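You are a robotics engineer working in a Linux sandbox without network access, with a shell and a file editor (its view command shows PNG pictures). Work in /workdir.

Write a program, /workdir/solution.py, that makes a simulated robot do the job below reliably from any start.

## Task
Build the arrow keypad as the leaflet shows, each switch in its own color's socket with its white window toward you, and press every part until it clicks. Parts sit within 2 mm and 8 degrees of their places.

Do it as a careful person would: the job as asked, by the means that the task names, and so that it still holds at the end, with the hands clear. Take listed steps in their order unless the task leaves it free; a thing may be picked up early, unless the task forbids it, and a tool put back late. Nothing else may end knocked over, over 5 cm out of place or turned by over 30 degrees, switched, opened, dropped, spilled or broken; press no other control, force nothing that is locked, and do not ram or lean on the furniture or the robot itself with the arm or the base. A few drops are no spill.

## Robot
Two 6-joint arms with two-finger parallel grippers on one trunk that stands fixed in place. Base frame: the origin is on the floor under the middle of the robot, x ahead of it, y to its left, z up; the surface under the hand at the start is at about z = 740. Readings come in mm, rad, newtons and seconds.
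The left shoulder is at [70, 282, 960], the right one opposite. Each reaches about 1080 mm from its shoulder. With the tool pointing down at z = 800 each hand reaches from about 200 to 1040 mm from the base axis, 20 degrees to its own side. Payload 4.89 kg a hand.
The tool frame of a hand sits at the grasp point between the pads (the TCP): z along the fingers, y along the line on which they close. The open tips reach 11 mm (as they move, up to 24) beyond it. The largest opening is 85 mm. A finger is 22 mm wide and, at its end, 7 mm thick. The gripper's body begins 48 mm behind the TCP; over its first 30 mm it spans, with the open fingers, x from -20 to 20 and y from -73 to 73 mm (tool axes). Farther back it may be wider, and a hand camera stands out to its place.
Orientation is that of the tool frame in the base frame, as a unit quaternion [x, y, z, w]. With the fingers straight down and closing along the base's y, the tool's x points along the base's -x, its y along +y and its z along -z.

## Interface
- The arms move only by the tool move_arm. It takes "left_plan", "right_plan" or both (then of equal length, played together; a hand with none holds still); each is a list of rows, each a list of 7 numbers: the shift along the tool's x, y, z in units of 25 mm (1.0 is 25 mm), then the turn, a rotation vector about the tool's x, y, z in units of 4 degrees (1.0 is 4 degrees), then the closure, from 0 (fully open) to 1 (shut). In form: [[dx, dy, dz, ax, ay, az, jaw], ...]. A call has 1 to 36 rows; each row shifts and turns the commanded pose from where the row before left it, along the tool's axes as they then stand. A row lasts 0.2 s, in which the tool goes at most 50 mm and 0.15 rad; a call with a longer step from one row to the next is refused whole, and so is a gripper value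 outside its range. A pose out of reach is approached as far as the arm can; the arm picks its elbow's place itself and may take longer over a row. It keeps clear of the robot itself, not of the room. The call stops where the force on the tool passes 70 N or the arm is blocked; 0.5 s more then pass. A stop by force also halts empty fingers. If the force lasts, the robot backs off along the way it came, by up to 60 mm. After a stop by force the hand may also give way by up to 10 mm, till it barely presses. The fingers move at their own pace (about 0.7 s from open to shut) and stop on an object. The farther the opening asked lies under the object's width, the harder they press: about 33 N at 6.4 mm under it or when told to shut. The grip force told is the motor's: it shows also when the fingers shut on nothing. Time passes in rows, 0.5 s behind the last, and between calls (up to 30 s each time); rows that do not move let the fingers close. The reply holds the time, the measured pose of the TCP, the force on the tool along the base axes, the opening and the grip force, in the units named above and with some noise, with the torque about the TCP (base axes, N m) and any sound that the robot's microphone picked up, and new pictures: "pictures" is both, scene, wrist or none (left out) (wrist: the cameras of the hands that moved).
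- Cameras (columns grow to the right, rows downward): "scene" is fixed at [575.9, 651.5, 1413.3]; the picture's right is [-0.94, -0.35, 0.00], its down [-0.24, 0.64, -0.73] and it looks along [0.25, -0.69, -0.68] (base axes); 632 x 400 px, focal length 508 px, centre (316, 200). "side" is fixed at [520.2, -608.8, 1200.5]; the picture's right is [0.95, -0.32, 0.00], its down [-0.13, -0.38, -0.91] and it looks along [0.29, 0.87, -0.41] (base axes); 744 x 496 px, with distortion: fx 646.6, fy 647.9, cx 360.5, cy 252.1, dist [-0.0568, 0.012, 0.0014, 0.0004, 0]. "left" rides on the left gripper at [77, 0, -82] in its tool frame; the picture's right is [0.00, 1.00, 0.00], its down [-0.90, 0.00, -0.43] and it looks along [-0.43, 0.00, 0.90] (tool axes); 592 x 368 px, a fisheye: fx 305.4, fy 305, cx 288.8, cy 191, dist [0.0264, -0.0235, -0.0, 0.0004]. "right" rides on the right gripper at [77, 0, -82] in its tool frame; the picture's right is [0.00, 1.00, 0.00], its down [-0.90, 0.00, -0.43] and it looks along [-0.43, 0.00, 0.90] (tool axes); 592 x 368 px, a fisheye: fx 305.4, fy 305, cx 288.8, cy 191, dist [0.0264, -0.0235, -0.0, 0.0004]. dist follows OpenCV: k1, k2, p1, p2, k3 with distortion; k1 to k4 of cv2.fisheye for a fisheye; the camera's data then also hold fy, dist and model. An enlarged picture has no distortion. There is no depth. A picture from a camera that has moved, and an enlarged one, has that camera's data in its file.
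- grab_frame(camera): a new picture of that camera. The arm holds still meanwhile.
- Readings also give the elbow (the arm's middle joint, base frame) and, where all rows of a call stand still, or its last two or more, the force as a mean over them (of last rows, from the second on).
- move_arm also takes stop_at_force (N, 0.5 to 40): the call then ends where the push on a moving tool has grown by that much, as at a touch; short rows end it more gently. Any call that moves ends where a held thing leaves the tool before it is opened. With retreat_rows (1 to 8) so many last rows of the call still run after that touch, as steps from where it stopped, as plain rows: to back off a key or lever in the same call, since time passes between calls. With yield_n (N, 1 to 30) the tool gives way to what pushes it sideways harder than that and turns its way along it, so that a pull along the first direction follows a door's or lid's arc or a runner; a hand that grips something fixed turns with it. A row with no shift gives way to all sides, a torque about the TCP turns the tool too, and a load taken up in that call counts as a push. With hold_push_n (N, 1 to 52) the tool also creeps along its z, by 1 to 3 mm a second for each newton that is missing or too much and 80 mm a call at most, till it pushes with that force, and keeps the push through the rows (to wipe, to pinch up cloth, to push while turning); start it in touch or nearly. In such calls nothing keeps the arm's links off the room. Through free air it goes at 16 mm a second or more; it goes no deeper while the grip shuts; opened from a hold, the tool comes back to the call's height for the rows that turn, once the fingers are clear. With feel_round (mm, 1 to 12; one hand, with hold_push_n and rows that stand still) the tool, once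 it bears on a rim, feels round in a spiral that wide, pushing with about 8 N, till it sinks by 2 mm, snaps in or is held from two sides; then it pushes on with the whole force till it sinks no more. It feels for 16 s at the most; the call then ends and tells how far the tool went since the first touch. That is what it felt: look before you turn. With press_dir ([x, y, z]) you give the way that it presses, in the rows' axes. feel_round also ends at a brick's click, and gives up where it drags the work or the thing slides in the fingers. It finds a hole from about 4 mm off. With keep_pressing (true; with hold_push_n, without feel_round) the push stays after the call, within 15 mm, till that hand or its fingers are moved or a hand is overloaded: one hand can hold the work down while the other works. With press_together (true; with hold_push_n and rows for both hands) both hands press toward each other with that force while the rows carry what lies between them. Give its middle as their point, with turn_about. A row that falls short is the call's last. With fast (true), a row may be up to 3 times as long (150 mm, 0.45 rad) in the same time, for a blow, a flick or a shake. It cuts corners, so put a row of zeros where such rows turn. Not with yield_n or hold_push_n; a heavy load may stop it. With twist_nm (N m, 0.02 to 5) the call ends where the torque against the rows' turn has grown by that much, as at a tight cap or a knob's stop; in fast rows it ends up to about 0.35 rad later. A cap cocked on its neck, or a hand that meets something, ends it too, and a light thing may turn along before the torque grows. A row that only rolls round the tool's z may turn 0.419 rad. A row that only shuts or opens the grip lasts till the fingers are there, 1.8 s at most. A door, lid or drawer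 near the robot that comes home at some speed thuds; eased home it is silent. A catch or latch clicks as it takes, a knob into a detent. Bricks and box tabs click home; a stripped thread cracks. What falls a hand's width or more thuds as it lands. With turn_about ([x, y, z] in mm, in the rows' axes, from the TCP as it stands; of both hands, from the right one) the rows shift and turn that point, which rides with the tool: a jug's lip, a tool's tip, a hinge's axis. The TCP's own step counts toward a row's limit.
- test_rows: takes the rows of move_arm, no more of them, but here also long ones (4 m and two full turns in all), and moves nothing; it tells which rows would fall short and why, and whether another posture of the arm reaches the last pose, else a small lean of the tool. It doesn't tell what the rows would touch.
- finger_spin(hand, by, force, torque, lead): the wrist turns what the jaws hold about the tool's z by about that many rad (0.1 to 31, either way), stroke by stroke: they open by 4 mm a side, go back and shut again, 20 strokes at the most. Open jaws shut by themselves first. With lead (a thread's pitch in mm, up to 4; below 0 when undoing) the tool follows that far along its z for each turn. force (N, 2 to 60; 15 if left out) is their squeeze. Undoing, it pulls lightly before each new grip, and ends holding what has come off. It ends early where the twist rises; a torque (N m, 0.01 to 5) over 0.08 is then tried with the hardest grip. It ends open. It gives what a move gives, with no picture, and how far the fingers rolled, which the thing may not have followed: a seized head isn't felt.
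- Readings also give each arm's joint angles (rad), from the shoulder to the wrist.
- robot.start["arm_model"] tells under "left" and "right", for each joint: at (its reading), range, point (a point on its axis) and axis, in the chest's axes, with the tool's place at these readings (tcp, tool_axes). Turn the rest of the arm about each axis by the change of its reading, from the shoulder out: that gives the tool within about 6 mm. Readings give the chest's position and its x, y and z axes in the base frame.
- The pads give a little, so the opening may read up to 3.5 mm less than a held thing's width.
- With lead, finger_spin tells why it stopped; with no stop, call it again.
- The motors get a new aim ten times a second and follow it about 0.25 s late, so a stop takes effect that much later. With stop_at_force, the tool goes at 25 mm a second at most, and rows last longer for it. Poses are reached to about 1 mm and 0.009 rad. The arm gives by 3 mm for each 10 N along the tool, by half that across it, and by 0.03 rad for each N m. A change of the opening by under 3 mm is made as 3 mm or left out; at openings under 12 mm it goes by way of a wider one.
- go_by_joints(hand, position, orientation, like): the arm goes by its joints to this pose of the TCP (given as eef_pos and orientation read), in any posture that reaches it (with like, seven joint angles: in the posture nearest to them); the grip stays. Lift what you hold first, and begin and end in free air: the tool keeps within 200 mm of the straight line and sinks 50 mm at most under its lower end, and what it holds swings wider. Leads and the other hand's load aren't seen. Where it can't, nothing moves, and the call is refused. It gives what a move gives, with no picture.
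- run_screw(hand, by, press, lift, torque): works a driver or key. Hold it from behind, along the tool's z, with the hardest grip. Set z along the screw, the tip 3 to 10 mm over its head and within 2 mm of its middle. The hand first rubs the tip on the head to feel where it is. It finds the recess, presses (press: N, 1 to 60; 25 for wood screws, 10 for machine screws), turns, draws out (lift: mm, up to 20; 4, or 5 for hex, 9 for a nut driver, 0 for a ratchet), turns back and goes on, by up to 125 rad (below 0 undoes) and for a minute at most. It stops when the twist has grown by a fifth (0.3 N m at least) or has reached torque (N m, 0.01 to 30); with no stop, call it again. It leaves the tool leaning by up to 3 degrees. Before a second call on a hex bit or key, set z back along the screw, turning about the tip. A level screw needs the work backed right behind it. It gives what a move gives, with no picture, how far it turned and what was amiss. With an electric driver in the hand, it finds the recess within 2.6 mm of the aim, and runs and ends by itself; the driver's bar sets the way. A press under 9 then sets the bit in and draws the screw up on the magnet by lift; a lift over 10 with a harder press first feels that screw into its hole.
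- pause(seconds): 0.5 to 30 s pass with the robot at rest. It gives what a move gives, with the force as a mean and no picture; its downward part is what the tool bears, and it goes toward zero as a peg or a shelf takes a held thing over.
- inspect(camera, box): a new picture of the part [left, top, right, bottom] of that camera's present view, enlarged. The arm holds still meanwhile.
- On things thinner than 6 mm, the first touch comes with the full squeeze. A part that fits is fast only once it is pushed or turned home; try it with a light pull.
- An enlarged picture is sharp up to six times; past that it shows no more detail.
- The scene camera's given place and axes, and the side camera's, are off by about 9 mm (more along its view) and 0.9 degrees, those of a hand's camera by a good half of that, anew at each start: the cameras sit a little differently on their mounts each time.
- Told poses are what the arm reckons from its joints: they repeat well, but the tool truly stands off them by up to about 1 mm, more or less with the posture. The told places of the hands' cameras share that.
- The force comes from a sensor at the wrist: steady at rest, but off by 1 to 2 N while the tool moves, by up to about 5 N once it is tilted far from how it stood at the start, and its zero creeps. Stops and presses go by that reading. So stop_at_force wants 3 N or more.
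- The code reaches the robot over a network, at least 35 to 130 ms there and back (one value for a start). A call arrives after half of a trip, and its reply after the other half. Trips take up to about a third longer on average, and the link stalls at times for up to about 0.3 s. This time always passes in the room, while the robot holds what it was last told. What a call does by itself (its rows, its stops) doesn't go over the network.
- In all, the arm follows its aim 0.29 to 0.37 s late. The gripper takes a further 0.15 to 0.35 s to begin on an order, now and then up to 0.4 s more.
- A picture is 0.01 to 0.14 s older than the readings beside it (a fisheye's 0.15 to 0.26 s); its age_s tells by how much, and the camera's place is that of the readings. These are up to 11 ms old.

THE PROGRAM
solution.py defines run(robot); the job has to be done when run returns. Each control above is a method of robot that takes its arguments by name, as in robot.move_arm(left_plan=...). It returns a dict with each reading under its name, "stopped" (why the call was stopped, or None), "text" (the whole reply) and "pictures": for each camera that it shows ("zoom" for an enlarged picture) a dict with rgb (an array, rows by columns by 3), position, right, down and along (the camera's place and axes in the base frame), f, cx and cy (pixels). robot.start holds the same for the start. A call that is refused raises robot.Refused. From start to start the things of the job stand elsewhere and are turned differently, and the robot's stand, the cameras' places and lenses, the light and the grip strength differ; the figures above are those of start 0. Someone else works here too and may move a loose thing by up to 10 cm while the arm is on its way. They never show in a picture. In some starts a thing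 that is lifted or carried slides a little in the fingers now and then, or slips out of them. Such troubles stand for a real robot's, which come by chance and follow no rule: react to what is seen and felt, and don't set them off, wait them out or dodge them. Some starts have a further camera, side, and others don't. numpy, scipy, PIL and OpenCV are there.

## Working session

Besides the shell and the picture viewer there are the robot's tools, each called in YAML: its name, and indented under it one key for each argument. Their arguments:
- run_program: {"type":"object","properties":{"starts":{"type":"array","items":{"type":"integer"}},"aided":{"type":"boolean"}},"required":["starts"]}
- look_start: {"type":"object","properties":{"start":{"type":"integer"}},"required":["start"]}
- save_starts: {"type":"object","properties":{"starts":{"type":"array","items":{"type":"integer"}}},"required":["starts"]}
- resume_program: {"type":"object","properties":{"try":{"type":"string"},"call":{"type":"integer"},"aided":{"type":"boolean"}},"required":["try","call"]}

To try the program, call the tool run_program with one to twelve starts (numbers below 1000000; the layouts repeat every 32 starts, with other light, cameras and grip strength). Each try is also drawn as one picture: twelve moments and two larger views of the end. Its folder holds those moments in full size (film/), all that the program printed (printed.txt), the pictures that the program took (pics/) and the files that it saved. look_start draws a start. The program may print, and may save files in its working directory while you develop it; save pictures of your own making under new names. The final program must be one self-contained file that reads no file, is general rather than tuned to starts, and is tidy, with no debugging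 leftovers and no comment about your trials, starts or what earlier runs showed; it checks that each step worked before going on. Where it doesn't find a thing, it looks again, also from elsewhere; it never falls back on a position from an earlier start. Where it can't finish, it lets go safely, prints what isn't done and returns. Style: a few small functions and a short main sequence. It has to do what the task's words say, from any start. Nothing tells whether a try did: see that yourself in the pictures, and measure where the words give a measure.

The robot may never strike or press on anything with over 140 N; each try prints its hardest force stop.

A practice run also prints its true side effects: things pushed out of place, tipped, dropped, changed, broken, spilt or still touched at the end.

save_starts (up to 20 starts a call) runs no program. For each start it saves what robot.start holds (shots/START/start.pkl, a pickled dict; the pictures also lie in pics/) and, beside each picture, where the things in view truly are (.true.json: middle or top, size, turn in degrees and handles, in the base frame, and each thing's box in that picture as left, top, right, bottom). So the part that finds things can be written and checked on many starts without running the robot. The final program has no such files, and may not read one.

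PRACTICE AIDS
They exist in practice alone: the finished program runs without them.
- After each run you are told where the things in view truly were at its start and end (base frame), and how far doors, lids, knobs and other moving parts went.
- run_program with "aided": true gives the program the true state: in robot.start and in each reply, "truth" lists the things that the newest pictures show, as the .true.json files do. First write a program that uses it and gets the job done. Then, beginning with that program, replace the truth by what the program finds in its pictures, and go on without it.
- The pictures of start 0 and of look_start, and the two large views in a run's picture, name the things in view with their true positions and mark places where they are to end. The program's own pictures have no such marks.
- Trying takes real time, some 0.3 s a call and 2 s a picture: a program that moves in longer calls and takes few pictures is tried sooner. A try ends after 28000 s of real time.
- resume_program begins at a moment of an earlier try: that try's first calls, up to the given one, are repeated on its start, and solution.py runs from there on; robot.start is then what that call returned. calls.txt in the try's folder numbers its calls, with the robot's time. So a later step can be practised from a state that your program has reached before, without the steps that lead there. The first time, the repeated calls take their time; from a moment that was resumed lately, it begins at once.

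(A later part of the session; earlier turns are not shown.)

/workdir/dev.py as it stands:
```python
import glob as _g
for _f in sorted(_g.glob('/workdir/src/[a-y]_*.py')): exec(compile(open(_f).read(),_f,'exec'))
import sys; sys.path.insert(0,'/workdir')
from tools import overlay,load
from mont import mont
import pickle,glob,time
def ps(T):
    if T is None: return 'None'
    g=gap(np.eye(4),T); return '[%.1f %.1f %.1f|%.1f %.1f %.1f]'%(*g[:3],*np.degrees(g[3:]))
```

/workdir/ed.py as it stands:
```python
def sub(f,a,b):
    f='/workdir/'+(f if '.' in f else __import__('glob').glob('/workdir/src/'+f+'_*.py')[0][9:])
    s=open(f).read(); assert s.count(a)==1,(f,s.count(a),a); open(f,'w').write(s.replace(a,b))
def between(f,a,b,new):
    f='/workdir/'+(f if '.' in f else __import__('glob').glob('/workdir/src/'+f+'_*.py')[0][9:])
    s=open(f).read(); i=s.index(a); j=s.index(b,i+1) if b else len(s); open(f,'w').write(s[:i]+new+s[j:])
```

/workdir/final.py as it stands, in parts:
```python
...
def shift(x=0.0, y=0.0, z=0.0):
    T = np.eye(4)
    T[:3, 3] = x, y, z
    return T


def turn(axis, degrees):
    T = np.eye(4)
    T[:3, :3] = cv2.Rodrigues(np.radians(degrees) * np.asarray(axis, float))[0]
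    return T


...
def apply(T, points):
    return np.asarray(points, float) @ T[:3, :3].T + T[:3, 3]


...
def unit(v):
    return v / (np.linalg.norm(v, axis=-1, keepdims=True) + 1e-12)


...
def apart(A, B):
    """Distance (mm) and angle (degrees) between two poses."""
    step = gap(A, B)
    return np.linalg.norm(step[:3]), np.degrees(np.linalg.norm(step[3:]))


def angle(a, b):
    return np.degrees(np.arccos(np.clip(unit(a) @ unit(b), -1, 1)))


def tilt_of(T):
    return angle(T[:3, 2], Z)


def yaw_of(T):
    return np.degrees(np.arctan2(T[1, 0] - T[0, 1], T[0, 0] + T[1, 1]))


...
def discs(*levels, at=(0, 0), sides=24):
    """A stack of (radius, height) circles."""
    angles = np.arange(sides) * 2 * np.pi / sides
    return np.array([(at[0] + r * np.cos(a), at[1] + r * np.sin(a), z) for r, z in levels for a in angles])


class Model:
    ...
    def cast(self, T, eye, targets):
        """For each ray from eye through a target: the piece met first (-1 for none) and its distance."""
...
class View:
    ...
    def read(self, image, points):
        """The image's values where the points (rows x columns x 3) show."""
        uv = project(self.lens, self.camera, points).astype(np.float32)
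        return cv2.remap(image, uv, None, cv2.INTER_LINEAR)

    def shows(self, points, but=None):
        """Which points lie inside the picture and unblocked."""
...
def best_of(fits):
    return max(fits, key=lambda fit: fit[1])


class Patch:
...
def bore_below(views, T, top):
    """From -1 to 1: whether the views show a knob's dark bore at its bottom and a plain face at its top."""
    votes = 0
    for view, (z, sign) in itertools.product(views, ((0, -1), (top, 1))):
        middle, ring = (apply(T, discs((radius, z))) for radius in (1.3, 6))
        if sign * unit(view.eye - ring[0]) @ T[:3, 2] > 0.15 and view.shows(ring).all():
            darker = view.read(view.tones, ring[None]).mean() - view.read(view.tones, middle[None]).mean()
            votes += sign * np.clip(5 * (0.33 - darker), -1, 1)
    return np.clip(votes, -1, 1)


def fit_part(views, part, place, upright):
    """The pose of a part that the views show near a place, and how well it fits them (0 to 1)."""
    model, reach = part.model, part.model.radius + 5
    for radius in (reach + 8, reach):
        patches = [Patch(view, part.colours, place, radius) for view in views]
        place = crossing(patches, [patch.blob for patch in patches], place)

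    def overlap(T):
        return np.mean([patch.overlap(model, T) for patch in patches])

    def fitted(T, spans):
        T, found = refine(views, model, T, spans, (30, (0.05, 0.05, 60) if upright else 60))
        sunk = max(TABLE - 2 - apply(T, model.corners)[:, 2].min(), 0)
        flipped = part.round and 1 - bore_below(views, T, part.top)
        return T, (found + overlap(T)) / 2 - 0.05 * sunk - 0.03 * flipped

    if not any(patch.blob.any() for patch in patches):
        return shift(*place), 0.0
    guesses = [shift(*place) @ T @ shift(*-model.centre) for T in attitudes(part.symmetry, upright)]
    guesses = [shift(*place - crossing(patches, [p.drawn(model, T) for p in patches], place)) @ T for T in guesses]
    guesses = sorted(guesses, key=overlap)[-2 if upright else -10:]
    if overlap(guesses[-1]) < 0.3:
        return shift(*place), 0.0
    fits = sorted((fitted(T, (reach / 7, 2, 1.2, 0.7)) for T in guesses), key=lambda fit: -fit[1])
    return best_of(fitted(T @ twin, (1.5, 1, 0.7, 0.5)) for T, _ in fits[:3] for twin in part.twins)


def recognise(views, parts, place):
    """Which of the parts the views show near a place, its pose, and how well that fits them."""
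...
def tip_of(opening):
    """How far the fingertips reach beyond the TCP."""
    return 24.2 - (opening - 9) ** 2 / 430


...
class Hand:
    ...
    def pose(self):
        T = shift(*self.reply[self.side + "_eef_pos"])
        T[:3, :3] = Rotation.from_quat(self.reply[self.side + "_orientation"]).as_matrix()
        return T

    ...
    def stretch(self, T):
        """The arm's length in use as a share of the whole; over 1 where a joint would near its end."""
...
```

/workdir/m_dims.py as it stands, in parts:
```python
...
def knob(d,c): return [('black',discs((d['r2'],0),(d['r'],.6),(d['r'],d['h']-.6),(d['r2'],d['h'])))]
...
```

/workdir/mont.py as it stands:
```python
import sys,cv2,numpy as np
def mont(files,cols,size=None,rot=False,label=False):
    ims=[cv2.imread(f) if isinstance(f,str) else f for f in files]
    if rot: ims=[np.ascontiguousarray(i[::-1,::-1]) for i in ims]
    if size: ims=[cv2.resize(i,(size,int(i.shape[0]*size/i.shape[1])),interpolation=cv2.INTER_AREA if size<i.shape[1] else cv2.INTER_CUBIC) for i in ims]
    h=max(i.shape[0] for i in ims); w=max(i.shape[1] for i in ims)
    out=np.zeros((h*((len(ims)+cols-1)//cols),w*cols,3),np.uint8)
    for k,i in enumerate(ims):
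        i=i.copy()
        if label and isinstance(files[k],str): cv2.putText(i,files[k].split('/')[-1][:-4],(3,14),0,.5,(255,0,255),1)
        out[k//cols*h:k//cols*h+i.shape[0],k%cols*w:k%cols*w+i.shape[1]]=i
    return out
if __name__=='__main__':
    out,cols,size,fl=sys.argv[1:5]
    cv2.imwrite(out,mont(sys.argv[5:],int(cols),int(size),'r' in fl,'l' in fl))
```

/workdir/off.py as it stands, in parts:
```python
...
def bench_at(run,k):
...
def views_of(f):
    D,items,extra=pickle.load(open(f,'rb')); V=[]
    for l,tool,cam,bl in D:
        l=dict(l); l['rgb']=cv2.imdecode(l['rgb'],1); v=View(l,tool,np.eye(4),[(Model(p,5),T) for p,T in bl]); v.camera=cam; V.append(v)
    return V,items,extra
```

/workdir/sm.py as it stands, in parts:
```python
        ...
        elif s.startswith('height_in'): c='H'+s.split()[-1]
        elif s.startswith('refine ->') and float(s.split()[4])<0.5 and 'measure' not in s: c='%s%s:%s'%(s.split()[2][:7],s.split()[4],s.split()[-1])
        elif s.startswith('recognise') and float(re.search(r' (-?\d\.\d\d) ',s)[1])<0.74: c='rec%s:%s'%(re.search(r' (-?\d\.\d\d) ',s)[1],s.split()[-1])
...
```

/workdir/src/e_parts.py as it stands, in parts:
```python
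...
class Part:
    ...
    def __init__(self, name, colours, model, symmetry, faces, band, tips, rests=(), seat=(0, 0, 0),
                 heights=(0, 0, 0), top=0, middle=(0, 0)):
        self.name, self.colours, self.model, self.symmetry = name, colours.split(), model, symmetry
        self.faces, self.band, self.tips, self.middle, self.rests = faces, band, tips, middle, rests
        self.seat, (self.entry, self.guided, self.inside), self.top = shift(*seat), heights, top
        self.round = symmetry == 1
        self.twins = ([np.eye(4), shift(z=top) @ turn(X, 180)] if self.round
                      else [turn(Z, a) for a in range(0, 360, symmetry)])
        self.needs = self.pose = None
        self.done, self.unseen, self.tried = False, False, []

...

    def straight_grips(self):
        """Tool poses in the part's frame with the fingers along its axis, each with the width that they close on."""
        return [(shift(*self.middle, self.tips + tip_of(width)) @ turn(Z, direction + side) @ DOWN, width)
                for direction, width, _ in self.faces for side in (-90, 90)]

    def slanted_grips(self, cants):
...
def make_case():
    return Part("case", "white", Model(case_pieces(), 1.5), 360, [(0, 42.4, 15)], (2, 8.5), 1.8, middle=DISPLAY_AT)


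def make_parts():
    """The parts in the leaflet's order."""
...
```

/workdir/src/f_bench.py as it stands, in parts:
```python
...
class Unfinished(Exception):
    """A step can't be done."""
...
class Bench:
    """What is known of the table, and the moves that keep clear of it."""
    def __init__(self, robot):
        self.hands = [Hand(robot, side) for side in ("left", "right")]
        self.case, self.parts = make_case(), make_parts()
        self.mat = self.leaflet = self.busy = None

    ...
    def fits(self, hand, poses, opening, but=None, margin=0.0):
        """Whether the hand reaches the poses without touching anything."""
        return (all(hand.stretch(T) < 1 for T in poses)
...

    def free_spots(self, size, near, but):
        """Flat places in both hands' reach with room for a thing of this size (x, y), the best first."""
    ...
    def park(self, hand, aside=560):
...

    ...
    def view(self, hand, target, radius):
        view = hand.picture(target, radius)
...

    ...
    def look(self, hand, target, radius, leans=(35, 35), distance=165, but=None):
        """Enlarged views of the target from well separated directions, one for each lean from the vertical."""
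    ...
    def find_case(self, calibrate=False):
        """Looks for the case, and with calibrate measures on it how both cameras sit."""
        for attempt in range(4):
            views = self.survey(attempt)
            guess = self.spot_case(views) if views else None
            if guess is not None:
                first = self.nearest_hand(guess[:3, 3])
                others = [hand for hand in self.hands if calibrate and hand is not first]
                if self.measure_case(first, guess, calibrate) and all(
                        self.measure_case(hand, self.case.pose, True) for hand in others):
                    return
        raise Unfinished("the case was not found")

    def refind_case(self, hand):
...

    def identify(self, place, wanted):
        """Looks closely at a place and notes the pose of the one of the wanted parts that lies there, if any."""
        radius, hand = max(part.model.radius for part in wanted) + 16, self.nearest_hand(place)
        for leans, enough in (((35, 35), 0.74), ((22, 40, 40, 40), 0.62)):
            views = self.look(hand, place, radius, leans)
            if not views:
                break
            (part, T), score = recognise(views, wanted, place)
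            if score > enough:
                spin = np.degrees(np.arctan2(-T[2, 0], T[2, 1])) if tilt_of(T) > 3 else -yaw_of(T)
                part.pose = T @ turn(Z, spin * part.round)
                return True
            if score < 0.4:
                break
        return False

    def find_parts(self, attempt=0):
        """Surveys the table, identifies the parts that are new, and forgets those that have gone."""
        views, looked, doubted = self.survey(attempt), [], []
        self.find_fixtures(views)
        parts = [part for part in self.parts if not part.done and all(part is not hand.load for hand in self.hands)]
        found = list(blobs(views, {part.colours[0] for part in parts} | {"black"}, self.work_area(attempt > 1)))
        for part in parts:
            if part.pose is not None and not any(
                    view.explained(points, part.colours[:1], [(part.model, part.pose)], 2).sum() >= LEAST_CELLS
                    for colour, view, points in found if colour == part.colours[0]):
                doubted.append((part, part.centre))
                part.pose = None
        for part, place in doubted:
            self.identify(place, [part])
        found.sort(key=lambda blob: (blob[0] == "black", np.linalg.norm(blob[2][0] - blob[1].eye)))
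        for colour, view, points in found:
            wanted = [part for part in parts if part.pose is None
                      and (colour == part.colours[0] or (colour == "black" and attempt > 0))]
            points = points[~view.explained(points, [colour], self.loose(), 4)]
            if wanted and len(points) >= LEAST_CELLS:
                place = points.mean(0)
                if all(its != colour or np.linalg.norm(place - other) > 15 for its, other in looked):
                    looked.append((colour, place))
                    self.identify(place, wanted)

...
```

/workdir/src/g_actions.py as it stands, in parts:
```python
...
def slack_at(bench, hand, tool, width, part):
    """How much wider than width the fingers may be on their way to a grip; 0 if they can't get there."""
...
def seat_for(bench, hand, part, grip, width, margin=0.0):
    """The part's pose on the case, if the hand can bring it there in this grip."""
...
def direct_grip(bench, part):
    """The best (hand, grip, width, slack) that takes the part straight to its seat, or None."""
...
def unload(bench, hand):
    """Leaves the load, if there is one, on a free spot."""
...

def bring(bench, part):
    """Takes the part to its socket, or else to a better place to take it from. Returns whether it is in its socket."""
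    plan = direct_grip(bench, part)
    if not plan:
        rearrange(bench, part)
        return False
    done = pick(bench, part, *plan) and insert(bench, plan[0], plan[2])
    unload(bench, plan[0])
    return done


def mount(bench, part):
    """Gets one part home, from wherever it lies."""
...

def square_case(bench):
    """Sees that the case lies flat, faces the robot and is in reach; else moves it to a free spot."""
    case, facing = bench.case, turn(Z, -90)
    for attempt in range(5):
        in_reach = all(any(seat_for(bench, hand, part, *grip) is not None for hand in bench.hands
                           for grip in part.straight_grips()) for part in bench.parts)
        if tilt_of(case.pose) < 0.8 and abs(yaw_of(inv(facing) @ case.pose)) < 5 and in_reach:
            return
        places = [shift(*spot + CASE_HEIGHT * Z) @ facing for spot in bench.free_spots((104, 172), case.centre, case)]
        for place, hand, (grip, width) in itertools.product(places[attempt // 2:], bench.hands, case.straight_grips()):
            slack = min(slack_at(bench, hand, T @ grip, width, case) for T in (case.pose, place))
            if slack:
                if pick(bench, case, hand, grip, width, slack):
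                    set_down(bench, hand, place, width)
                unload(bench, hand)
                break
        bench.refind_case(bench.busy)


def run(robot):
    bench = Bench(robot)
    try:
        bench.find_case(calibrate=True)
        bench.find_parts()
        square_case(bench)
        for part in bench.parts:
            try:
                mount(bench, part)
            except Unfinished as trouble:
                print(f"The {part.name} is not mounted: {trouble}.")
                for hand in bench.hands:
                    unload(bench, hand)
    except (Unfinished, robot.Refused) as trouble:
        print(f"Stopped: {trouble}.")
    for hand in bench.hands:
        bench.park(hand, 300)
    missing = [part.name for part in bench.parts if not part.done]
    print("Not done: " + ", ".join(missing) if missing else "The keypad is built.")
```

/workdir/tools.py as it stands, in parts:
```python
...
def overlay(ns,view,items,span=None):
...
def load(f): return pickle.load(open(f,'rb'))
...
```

View /workdir/v/a.png

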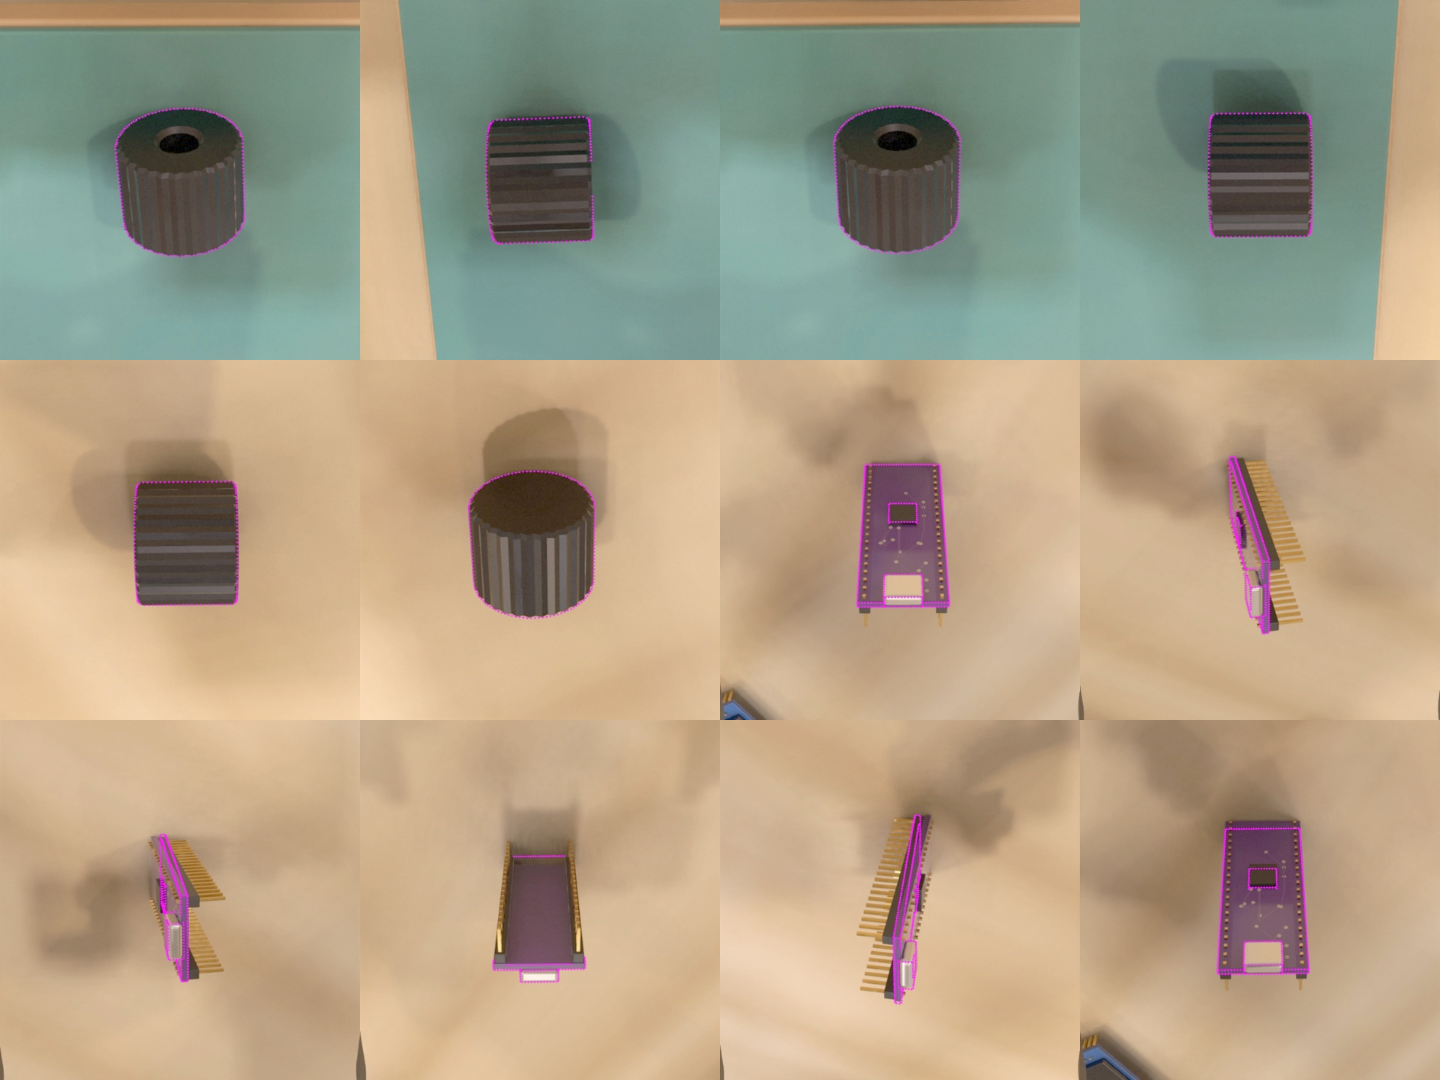

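```bash
cd /workdir && cat > t2.py <<'E'
exec(open('off.py').read())
rows=[]
for f in sorted(glob.glob('runs/0[12][01289]_start*/k*_rec_*knob.pkl')):
    V,items,extra=views_of(f); T=items[0][1]
    for i,v in enumerate(V):
        for z,sign in ((0,-1),(15.8,1)):
            c=apply(T,(0,0,z)); facing=sign*unit(v.eye-c)@T[:3,2]
            if facing>0.15 and v.shows(apply(T,discs((6,z)))).all():
                sm=cv2.GaussianBlur(v.rgb,(0,0),.8).mean(2)
                prof=[v.read(sm,apply(T,discs((r,z)))[None]).mean() for r in (1.3,2.3,3.5,6)]
                rows.append((f[5:22],i,tilt_of(T),facing,*prof,np.log((prof[3]+25)/(prof[0]+25)),np.log((prof[3]+3)/(prof[0]+3))))
pickle.dump(rows,open('v/rows.pkl','wb'))
a=np.array([r[2:] for r in rows]); print(len(a))
print(np.histogram(a[:,-1],np.r_[-1,-.2,-.1,0,.1,.2,.3,.4,.5,.6,.8,1,3])[0])
for r in sorted(rows,key=lambda r:r[-1]):
    if r[-1]>0.1 or r[-1]<-0.15: print(r[0],r[1],'tilt %.0f fac %.2f prof %.0f %.0f %.0f %.0f d25 %.2f d3 %.2f'%r[2:])
E
python3 t2.py | cut -c1-100 | head -70
```

```text
222
[  1   0  88 106   3   0   0   0   0   0   1  23]
019_start15/k019_ 0 tilt 90 fac 0.55 prof 87 84 74 68 d25 -0.19 d3 -0.25
019_start15/k017_ 0 tilt 0 fac 0.81 prof 51 51 51 57 d25 0.08 d3 0.12
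019_start26/k018_ 0 tilt 0 fac 0.81 prof 29 30 31 33 d25 0.07 d3 0.12
022_start87/k125_ 1 tilt 0 fac 0.80 prof 23 24 25 28 d25 0.09 d3 0.16
019_start21/k020_ 1 tilt 92 fac 0.48 prof 2 8 9 8 d25 0.21 d3 0.81
022_start32/k019_ 0 tilt 90 fac 0.29 prof 12 11 16 40 d25 0.57 d3 1.07
022_start32/k089_ 0 tilt 91 fac 0.53 prof 1 10 13 11 d25 0.31 d3 1.16
022_start32/k099_ 0 tilt 90 fac 0.54 prof 1 8 13 11 d25 0.31 d3 1.17
018_start0/k018_r 0 tilt 90 fac 0.25 prof 15 17 36 58 d25 0.72 d3 1.20
019_start21/k084_ 0 tilt 90 fac 0.54 prof 1 7 14 11 d25 0.32 d3 1.23
018_start0/k018_r 1 tilt 90 fac 0.43 prof 8 18 23 34 d25 0.60 d3 1.26
022_start32/k019_ 1 tilt 90 fac 0.45 prof 3 9 15 23 d25 0.54 d3 1.51
018_start0/k097_r 1 tilt 0 fac 0.82 prof 1 1 18 23 d25 0.62 d3 1.90
019_start21/k088_ 0 tilt 180 fac 0.80 prof 0 1 17 23 d25 0.63 d3 2.04
018_start0/k097_r 0 tilt 0 fac 0.82 prof 1 1 24 31 d25 0.75 d3 2.05
018_start0/k095_r 1 tilt 0 fac 0.82 prof 1 1 23 28 d25 0.71 d3 2.06
019_start21/k088_ 1 tilt 180 fac 0.80 prof 1 1 17 27 d25 0.70 d3 2.08
018_start0/k095_r 0 tilt 0 fac 0.83 prof 1 1 23 32 d25 0.77 d3 2.11
018_start0/k102_r 0 tilt 0 fac 0.82 prof 1 1 24 34 d25 0.81 d3 2.18
022_start32/k093_ 1 tilt 180 fac 0.80 prof 1 1 20 31 d25 0.79 d3 2.27
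022_start32/k095_ 1 tilt 180 fac 0.80 prof 0 1 17 31 d25 0.78 d3 2.27
022_start32/k103_ 0 tilt 180 fac 0.80 prof 0 1 16 31 d25 0.78 d3 2.28
018_start0/k102_r 1 tilt 0 fac 0.81 prof 1 1 23 47 d25 1.00 d3 2.43
018_start0/k091_r 1 tilt 0 fac 0.83 prof 1 1 24 44 d25 0.98 d3 2.49
018_start0/k091_r 0 tilt 0 fac 0.82 prof 1 1 32 56 d25 1.13 d3 2.67
022_start32/k103_ 1 tilt 180 fac 0.80 prof 1 0 11 50 d25 1.09 d3 2.73
022_start32/k095_ 0 tilt 180 fac 0.80 prof 0 0 19 54 d25 1.13 d3 2.80
022_start32/k093_ 0 tilt 180 fac 0.80 prof 0 1 17 55 d25 1.14 d3 2.81
```

```bash
cd /workdir && python3 - <<'E'
from ed import *
sub('c','''            darker = view.read(view.tones, ring[None]).mean() - view.read(view.tones, middle[None]).mean()
            votes += sign * np.clip(5 * (0.33 - darker), -1, 1)''','''            darker = np.log((view.read(view.rgb, ring[None]).mean() + 3) / (view.read(view.rgb, middle[None]).mean() + 3))
            votes += sign * np.clip(4 * (0.45 - darker), -1, 1)''')
E
for s in 41 39; do grep -B3 -A3 "pick [lr] \[6\].*STOP" runs/022_start$s/log.txt | grep -v "survey ->" | sed 's/the force on the t[a-z]*/force/; s/play -> //; s/refine -> //' | cut -c1-130; echo; done; grep "recognise -> red keycap" runs/022_start{41,39}/log.txt | cut -c1-140;  grep -A8 "==== display" runs/022_start43/log.txt | cut -c1-130
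```

```text
 707  moving_grip -> red keycap((0,),) ok
 707  pick red keycap left w18 slack 8 lean 0 roll -54
 712   pick found 0.91 d[-0.0 -0.2 -0.1|-0.6 -0.1 -0.1] k061
 715   pick l [6] w26.0 F[-1  0  2] at [563. 196. 771.] miss 5.6 STOP: 4 : force 
 716  pick -> w26.0 FAILED
 716  locate red keycap
 722   recognise -> red keycap 0.97 at [565. 198. 746.] tilt 0 yaw 134 of 1 k062

 716 mount ==== red keycap
 716  pick red keycap left w18 slack 5 lean 38 roll 3
 719   pick found 0.96 d[-0.6 0.6 -1.3|-0.1 0.7 0.1] k063
 721   pick l [6] w23.2 F[0 1 0] at [566. -96. 771.] miss 3.3 STOP: 5 : force 
 722  pick -> w23.2 FAILED
 722  locate red keycap
 734   recognise -> red keycap 0.97 at [580. -97. 753.] tilt 37 yaw 51 of 1 k064
 734  pick red keycap right w18 slack 5 lean 37 roll -120
 738   pick found 0.99 d[-0.3 -0.1 0.1|-0.1 -0.1 -0.1] k065
 739   pick r [6] w23.2 F[0 4 1] at [566. -98. 771.] miss 3.1 STOP: 4 : force 
 740  pick -> w23.2 FAILED
 740  locate red keycap
 749   recognise -> red keycap 0.90 at [580. -97. 753.] tilt 37 yaw 51 of 1 k066

runs/022_start41/log.txt: 183  recognise -> red keycap 0.98 at [565. 198. 747.] tilt 0 yaw 134 of 2 k008
runs/022_start41/log.txt: 722   recognise -> red keycap 0.97 at [565. 198. 746.] tilt 0 yaw 134 of 1 k062
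runs/022_start41/log.txt: 783   recognise -> red keycap 0.98 at [521. 198. 746.] tilt 0 yaw -0 of 1 k066
runs/022_start39/log.txt: 182  recognise -> red keycap 0.95 at [580. -98. 754.] tilt 38 yaw 51 of 2 k008
runs/022_start39/log.txt: 734   recognise -> red keycap 0.97 at [580. -97. 753.] tilt 37 yaw 51 of 1 k064
runs/022_start39/log.txt: 749   recognise -> red keycap 0.90 at [580. -97. 753.] tilt 37 yaw 51 of 1 k066
runs/022_start39/log.txt: 809    recognise -> red keycap 0.96 at [521. -42. 746.] tilt 0 yaw 80 of 1 k070
 385 mount ==== display
 385  pick display right w26 slack 18 lean 15 roll -24
 388   refine -> pick found 0.97 d[-0.0 0.2 0.1|-0.1 0.1 0.0] k022
 396   grip -> closed w2.4
 400  pick -> w38.1 FAILED
 400  locate display
 411   recognise -> display 0.90 at [ 820. -412.  751.] tilt 15 yaw 18 of 1 k023
 411  pick display right w26 slack 18 lean 15 roll -24
 417   refine -> pick found 0.96 d[-0.1 0.2 0.2|-0.0 0.0 0.0] k024
```

```bash
cd /workdir && cat > t2.py <<'E'
exec(open('off.py').read())
from multiprocessing import Pool
parts=make_parts()
def one(f):
    V,items,extra=views_of(f); ps_=[p for p in parts if p.name in extra[1]]
    (q,T),s=recognise(V,ps_,extra[0]); return f,q.name,s,T
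fs=[f for f in sorted(glob.glob('runs/02[12]_start*/k*_rec_controller.pkl')+glob.glob('runs/02[12]_start*/k*_rec_display.pkl'))]
def keep(f):
    T=pickle.load(open(f,'rb'))[1][0][1]; return tilt_of(T)>3 or T[2,3]>770
fs=[f for f in fs if keep(f)]
with Pool(4) as p: R=p.map(one,fs)
pickle.dump(R,open(sys.argv[1],'wb')); print(len(R))
E
nproc; time python3 t2.py v/r0.pkl; python3 - <<'E'
from ed import *
between('c','        self.mask = (sum','        count, labels = cv2.connectedComponents(self.mask','''        self.mask = (sum(view.read(view.masks[colour], grid) for colour in colours).ravel() > 0.5) & self.seen
        self.dark = view.read(view.masks["black"], grid).ravel() > 0.5
''')
between('c','    def drawn(self','def crossing','''    def drawn(self, model, T, colours=None):
        return np.isin(model.colours, colours or self.colours)[model.cast(T, self.view.eye, self.points)[0]] & self.seen

    def overlap(self, model, T):
        drawn = self.drawn(model, T)
        blob = self.blob & ~(self.dark & self.drawn(model, T, ["rough"]))
        return (drawn & self.mask).sum() / max((drawn | blob).sum(), 1)


''')
E
time python3 t2.py v/r1.pkl; cat > t3.py <<'E'
exec(open('dev.py').read())
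A,B=(pickle.load(open(f,'rb')) for f in ('v/r0.pkl','v/r1.pkl'))
for a,b in zip(A,B):
    d=apart(a[3],b[3])
    if abs(a[2]-b[2])>0.025 or max(d)>2 or a[2]<0.74: print(a[0][5:22],a[1][:4],'%.2f -> %.2f tilt %.0f %.0f d %.1f %.0f'%(a[2],b[2],tilt_of(a[3]),tilt_of(b[3]),*d))
E
python3 t3.py
```

```text
2
45
45
021_start29/k008_ cont 0.84 -> 0.87 tilt 34 34 d 0.0 0
021_start29/k016_ disp 0.42 -> 0.42 tilt 22 22 d 0.0 0
021_start54/k014_ disp 0.41 -> 0.42 tilt 163 163 d 0.0 0
021_start54/k027_ disp 0.38 -> 0.39 tilt 37 37 d 0.0 0
021_start54/k028_ disp 0.91 -> 0.95 tilt 180 180 d 0.0 0
022_start34/k007_ cont 0.65 -> 0.66 tilt 23 23 d 0.0 0
022_start38/k028_ cont 0.51 -> 0.52 tilt 17 146 d 6.7 162
022_start42/k025_ cont 0.03 -> 0.31 tilt 0 81 d 10.8 130
022_start43/k015_ disp 0.41 -> 0.41 tilt 153 153 d 0.0 0
022_start84/k068_ disp 0.24 -> 0.15 tilt 149 0 d 7.3 153
022_start84/k069_ disp 0.52 -> 0.53 tilt 67 67 d 0.0 0
022_start84/k115_ cont 0.78 -> 0.88 tilt 176 176 d 0.0 0
022_start84/k119_ cont 0.70 -> 0.74 tilt 80 80 d 0.0 0
022_start84/k120_ cont 0.58 -> 0.62 tilt 84 84 d 0.0 0
022_start84/k123_ cont 0.69 -> 0.72 tilt 80 80 d 0.0 0
022_start84/k124_ cont 0.58 -> 0.63 tilt 82 82 d 0.0 0
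022_start84/k125_ cont 0.61 -> 0.69 tilt 80 80 d 0.0 0
022_start84/k126_ cont 0.60 -> 0.67 tilt 80 80 d 0.0 0
022_start84/k127_ cont -0.05 -> 0.00 tilt 140 96 d 3.0 171
022_start84/k128_ cont 0.03 -> 0.03 tilt 0 0 d 0.0 0
022_start84/k130_ cont 0.68 -> 0.83 tilt 80 80 d 0.0 0
022_start84/k131_ cont 0.74 -> 0.82 tilt 80 80 d 0.0 0
022_start84/k133_ cont 0.67 -> 0.81 tilt 80 80 d 0.0 0
022_start84/k134_ cont 0.65 -> 0.71 tilt 80 80 d 0.0 0
022_start84/k137_ cont 0.81 -> 0.91 tilt 176 176 d 0.0 0
022_start84/k141_ cont 0.61 -> 0.61 tilt 100 100 d 0.0 0
022_start84/k142_ cont 0.57 -> 0.58 tilt 100 83 d 3.0 177
022_start84/k145_ cont 0.08 -> 0.03 tilt 140 0 d 12.5 140
022_start84/k146_ cont 0.03 -> 0.03 tilt 0 0 d 0.0 0
022_start84/k148_ cont 0.71 -> 0.82 tilt 80 80 d 0.0 0
022_start84/k149_ cont 0.68 -> 0.73 tilt 80 80 d 0.0 0
022_start84/k151_ cont 0.63 -> 0.63 tilt 100 100 d 0.0 0
022_start87/k026_ disp 0.83 -> 0.87 tilt 180 180 d 0.0 0
022_start87/k037_ cont 0.42 -> 0.46 tilt 105 105 d 0.0 0
022_start87/k038_ cont 0.51 -> 0.52 tilt 158 158 d 0.0 0
real	1m9.049s
user	2m12.756s
sys	0m0.622s

real	1m22.746s
user	2m39.302s
sys	0m0.605s
```

```bash
cd /workdir && python3 - <<'E'
import cv2,glob,numpy as np
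def g(r,k): return cv2.imread(glob.glob('runs/%s/k%03d_*.jpg'%(r,k))[0])
rows=[np.hstack([g('022_start84',141),g('022_start34',7)]),g('022_start84',142),g('022_start84',151)]
W=max(r.shape[1] for r in rows)
im=np.vstack([np.pad(r,((0,0),(0,W-r.shape[1]),(0,0))) for r in rows]); im=(255*(im/255.)**.7).astype(np.uint8)
cv2.imwrite('v/a.png',cv2.resize(im,None,fx=.7,fy=.7))
E
```

```text
(no output)
```

View /workdir/v/a.png

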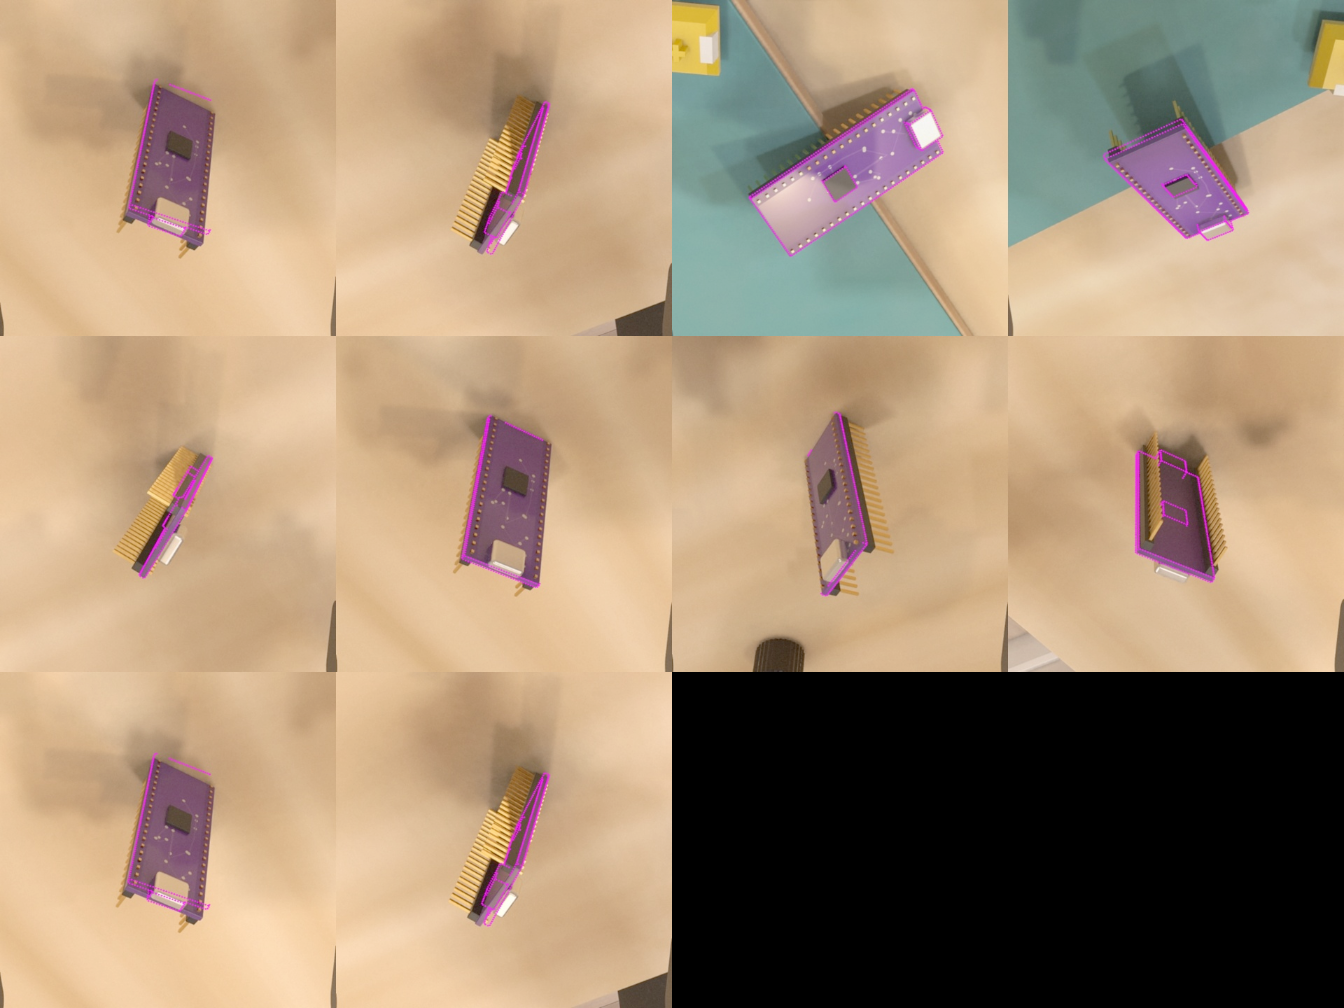

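```bash
cd /workdir && python3 - <<'E'
from ed import *
between('e','        self.twins =','        self.needs =','''        flips = [np.eye(4)] + [shift(z=sum(band)) @ turn(X, 180)] * (symmetry != 90)
        self.twins = [flip @ turn(Z, spin) for flip in flips for spin in range(0, 360, 360 if self.round else symmetry)]
''')
sub('c','''    return best_of(fitted(T @ twin, (1.5, 1, 0.7, 0.5)) for T, _ in fits[:3] for twin in part.twins)
''','''    best = best_of(fitted(T @ twin, (1.5, 1, 0.7, 0.5)) for T, _ in fits[:3] for twin in part.twins)
    return best_of([best] + [fitted(best[0], (span, 3, 2, 1.2, 0.7, 0.5)) for span in (2, 5)])
''')
E
time python3 t2.py v/r1.pkl; python3 t3.py
```

```text
45
021_start29/k008_ cont 0.84 -> 0.87 tilt 34 34 d 0.0 0
021_start29/k016_ disp 0.42 -> 0.48 tilt 22 160 d 2.8 178
021_start54/k014_ disp 0.41 -> 0.43 tilt 163 180 d 3.0 17
021_start54/k027_ disp 0.38 -> 0.42 tilt 37 180 d 2.5 174
021_start54/k028_ disp 0.91 -> 0.98 tilt 180 180 d 0.1 0
022_start34/k007_ cont 0.65 -> 0.72 tilt 23 25 d 0.5 2
022_start38/k028_ cont 0.51 -> 0.63 tilt 17 164 d 0.9 168
022_start42/k025_ cont 0.03 -> 0.32 tilt 0 129 d 12.6 131
022_start43/k015_ disp 0.41 -> 0.42 tilt 153 153 d 0.0 0
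022_start84/k068_ disp 0.24 -> 0.36 tilt 149 152 d 4.5 168
022_start84/k069_ disp 0.52 -> 0.53 tilt 67 67 d 0.0 0
022_start84/k115_ cont 0.78 -> 0.88 tilt 176 176 d 0.0 0
022_start84/k119_ cont 0.70 -> 0.74 tilt 80 80 d 0.0 0
022_start84/k120_ cont 0.58 -> 0.68 tilt 84 80 d 1.3 3
022_start84/k123_ cont 0.69 -> 0.72 tilt 80 80 d 0.0 0
022_start84/k124_ cont 0.58 -> 0.65 tilt 82 100 d 2.3 178
022_start84/k125_ cont 0.61 -> 0.70 tilt 80 80 d 0.6 1
022_start84/k126_ cont 0.60 -> 0.67 tilt 80 80 d 0.0 0
022_start84/k127_ cont -0.05 -> 0.28 tilt 140 167 d 13.4 178
022_start84/k128_ cont 0.03 -> 0.03 tilt 0 0 d 0.0 0
022_start84/k130_ cont 0.68 -> 0.83 tilt 80 80 d 0.0 0
022_start84/k131_ cont 0.74 -> 0.82 tilt 80 80 d 0.0 0
022_start84/k133_ cont 0.67 -> 0.81 tilt 80 80 d 0.0 0
022_start84/k134_ cont 0.65 -> 0.71 tilt 80 80 d 0.0 0
022_start84/k137_ cont 0.81 -> 0.91 tilt 176 176 d 0.0 0
022_start84/k141_ cont 0.61 -> 0.61 tilt 100 100 d 2.5 0
022_start84/k142_ cont 0.57 -> 0.70 tilt 100 80 d 1.5 180
022_start84/k145_ cont 0.08 -> 0.03 tilt 140 0 d 12.5 140
022_start84/k146_ cont 0.03 -> 0.03 tilt 0 0 d 0.0 0
022_start84/k148_ cont 0.71 -> 0.82 tilt 80 80 d 0.0 0
022_start84/k149_ cont 0.68 -> 0.73 tilt 80 80 d 0.0 0
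022_start84/k151_ cont 0.63 -> 0.64 tilt 100 100 d 2.4 0
022_start87/k026_ disp 0.83 -> 0.93 tilt 180 180 d 0.1 180
022_start87/k037_ cont 0.42 -> 0.46 tilt 105 105 d 0.0 0
022_start87/k038_ cont 0.51 -> 0.72 tilt 158 10 d 4.5 178
real	1m34.520s
user	3m5.487s
sys	0m0.553s
```

```bash
cd /workdir && cat > t3b.py <<'E'
exec(open('off.py').read())
R={r[0][9:22].split('_')[0]:r for r in pickle.load(open('v/r1.pkl','rb'))}
parts={p.name:p for p in make_parts()}; ims=[]
for k in ('start38/k028','start87/k038','start87/k037','start84/k069'):
    f,name,s,T=R[k]; V,_,_=views_of(f)
    ims+=[cv2.resize(overlay(globals(),v,[(parts[name].model,T)]),(330,330)) for v in V]
cv2.imwrite('v/a.png',mont(ims,4,330))
E
python3 t3b.py; grep -A9 "k028" runs/022_start38/log.txt | cut -c1-120; grep -A5 "k037" runs/022_start87/log.txt | cut -c1-120
```

```text
 412    recognise -> controller 0.51 at [ 537. -127.  760.] tilt 17 yaw -95 of 1 k028
 433    recognise -> controller 0.83 at [ 539. -125.  766.] tilt 0 yaw -92 of 1 k029
 434   find_parts -> mat [806.9 -68.1 750.0|0.0 -0.0 -0.2] leaflet [149.1 2.6 -10.0|-0.0 0.0 1.2] missing []
 442   refine -> measure_case found 0.69 d[0.2 0.2 0.0|-0.0 0.0 0.0] k030
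 442   measure_case -> True right [538.9 -174.6 759.6|-0.1 0.1 -89.9] mount [-2.5 -5.5 -7.9|-0.2 -0.5 0.1]
 442  find_parts ()
 457   survey -> 4 views k031
 461  find_parts -> mat [806.7 -68.5 750.0|0.0 -0.0 -0.2] leaflet [149.3 -3.0 -10.0|-0.0 0.0 1.2] missing []
 465  moving_grip -> controller((0,),) ok
 465  pick controller right w52 slack 18 lean 18 roll -63
 554   recognise -> controller 0.42 at [ 762. -189.  771.] tilt 105 yaw 106 of 1 k037
 573   recognise -> controller 0.51 at [ 747. -190.  766.] tilt 158 yaw -50 of 1 k038
 573   find_parts (0,)
 593    survey -> 4 views k039
 614    recognise -> controller 0.87 at [ 742. -192.  756.] tilt 0 yaw 110 of 1 k040
 615   find_parts -> mat [755.9 -20.6 750.0|0.0 -0.0 -0.1] leaflet [162.1 2.8 -10.0|-0.0 0.0 -1.9] missing []
```

View /workdir/v/a.png

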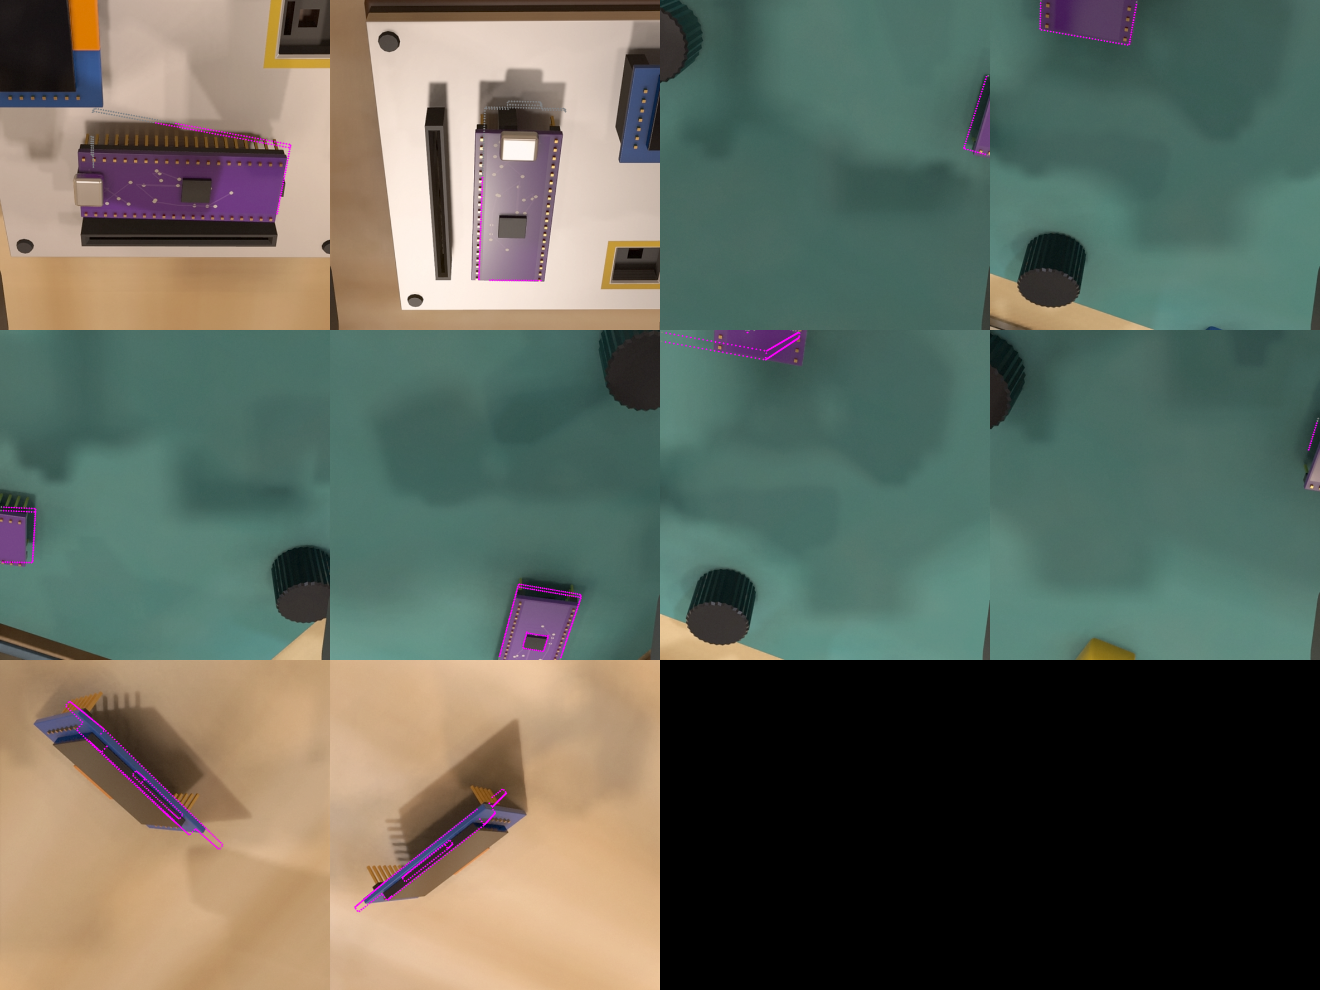

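```bash
cd /workdir && python3 - <<'E'
from ed import *
between('f','        for leans, enough in (((35, 35), 0.74)','    def find_parts','''        for leans, enough in (((35, 35), 0.74), ((22, 40, 40, 40), 0.66), ((30, 45, 45), 0.62)):
            views = self.look(hand, place, radius, leans)
            if not views:
                break
            (part, T), score = recognise(views, wanted, place)
            aimed, place = place, apply(T, part.model.centre)
            if score > enough and np.linalg.norm(place - aimed) < 20:
                spin = np.degrees(np.arctan2(-T[2, 0], T[2, 1])) if tilt_of(T) > 3 else -yaw_of(T)
                part.pose = T @ turn(Z, spin * part.round)
                return True
            if score < (0.4 if len(views) < 3 else 0.55) or not TABLE < place[2] < MAT + 60:
                break
        return False

''')
sub('e','[(0, 42.4, 15)]','[(0, 43.2, 15)]')
sub('e','''    def straight_grips(self):
        """Tool poses in the part's frame with the fingers along its axis, each with the width that they close on."""
        return [(shift(*self.middle, self.tips + tip_of(width)) @ turn(Z, direction + side) @ DOWN, width)
                for direction, width, _ in self.faces for side in (-90, 90)]
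''','''    def straight_grips(self, pitch=0):
        """Tool poses in the part's frame, the fingers along its axis but for a pitch, each with the width to close on."""
        return [(shift(*self.middle, self.tips + abs(pitch) / 8) @ turn(Z, direction + side) @ turn(Y, pitch)
                 @ shift(z=tip_of(width)) @ DOWN, width) for direction, width, _ in self.faces for side in (-90, 90)]
''')
between('g','def square_case','def run(','')
sub('g','def bring(bench, part):','''def square_case(bench):
    """Sees that the case lies flat, faces the robot and is in easy reach; else moves it to a free spot."""
    case, facing = bench.case, turn(Z, -90)
    grips = [grip for pitch in (0, -10, 10, -20, 20) for grip in case.straight_grips(pitch)]
    for attempt in range(5):
        bench.squared = case.pose
        seats = [[seat_for(bench, hand, part, *grip) for hand in bench.hands for grip in part.straight_grips()]
                 for part in bench.parts if not part.done]
        in_reach = all(any(seat is not None for seat in choices) for choices in seats)
        if tilt_of(case.pose) < 0.8 and abs(yaw_of(inv(facing) @ case.pose)) < 5 and in_reach:
            return
        places = [shift(*spot + CASE_HEIGHT * Z) @ facing for spot in bench.free_spots((104, 172), case.centre, case)]
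        for place, (grip, width), hand in itertools.product(places[attempt // 2:], grips, bench.hands):
            slack = min(slack_at(bench, hand, T @ grip, width, case) for T in (case.pose, place))
            if slack:
                if pick(bench, case, hand, grip, width, slack):
                    set_down(bench, hand, place, width)
                unload(bench, hand)
                break
        bench.refind_case(bench.busy)


def bring(bench, part):''')
sub('g','''    plan = direct_grip(bench, part)
    if not plan:''','''    if bench.squared is None or max(apart(bench.squared, bench.case.pose)) > 5:
        square_case(bench)
    plan = direct_grip(bench, part)
    if not plan:''')
sub('g','''        square_case(bench)
        for part in bench.parts:''','''        for part in bench.parts:''')
sub('f','self.mat = self.leaflet = self.busy = None','self.mat = self.leaflet = self.busy = self.squared = None')
E
cat > t1.py <<'E'
exec(open('off.py').read())
run='runs/022_start84'
b=bench_at(run,23)
S=pickle.load(open(glob.glob(run+'/state_*.pkl')[0],'rb'))
for q,T in zip(b.parts,S['parts']): q.pose=T
class Stop(Exception): pass
def pick(b,p,h,g,w,s): print(h.side,angle((p.pose@g)[:3,2],-Z),h.stretch(p.pose@g),s); return True
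def set_down(b,h,pl,w): print(ps(pl)); raise Stop
for dx in (0,25,50):
    b.case.pose=shift(dx)@S['case']
    try: square_case(b)
    except Stop: pass
E
python3 t1.py
```

```text
left 10.004334393917047 0.9743920827000936 18
[580.0 108.0 760.0|0.0 0.0 -90.0]
right 10.004334393917047 0.9805305633814897 18
[580.0 108.0 760.0|0.0 0.0 -90.0]
left 20.00408962953613 0.9836410338183451 18
[580.0 108.0 760.0|0.0 0.0 -90.0]
```

```bash
cd /workdir && python3 - <<'E'
from ed import *
sub('e','[(0, 43.2, 15)]','[(0, 43.4, 15)]')
sub('f','''        raise Unfinished("the case was not found")''','''        self.case.pose = None
        raise Unfinished("the case was not found")''')
between('g','def run(',None,'''def build(bench, refused):
    """Mounts the parts in the leaflet's order; one that can't be mounted is put down and left out."""
    for part in bench.parts:
        try:
            mount(bench, part)
        except (Unfinished, refused) as trouble:
            print(f"The {part.name} is not mounted: {trouble}.")
            for hand in bench.hands:
                unload(bench, hand)
            if bench.case.pose is None:
                return


def run(robot):
    bench = Bench(robot)
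    try:
        bench.find_case(calibrate=True)
        bench.find_parts()
        build(bench, robot.Refused)
    except (Unfinished, robot.Refused) as trouble:
        print(f"Stopped: {trouble}.")
    for hand in bench.hands:
        bench.park(hand, 300)
    missing = [part.name for part in bench.parts if not part.done]
    print("Not done: " + ", ".join(missing) if missing else "The keypad is built.")
''')
E
cat > smq.sh <<'E'
python3 sm.py "$@" | cut -c1-${W:-360} | grep -v "^  [a-z]*@[0-9]* \(fp pick([a-zA-Z]*,[0-9]*) set[0-9]* \(slid \)\?loc \)*pick([a-zA-Z]*,[0-9]*) \(slid \)\?i[0-9.]* \(P[0-9.-]* \)\?\(press \)\?[pP][a-z0-9.-]*\* H-\?0[0-9.]*$" | grep -v "^  pre mc mc \(rec[-0-9.]*:k[0-9]* \)*fp$"
E
```

```text
(no output)
```

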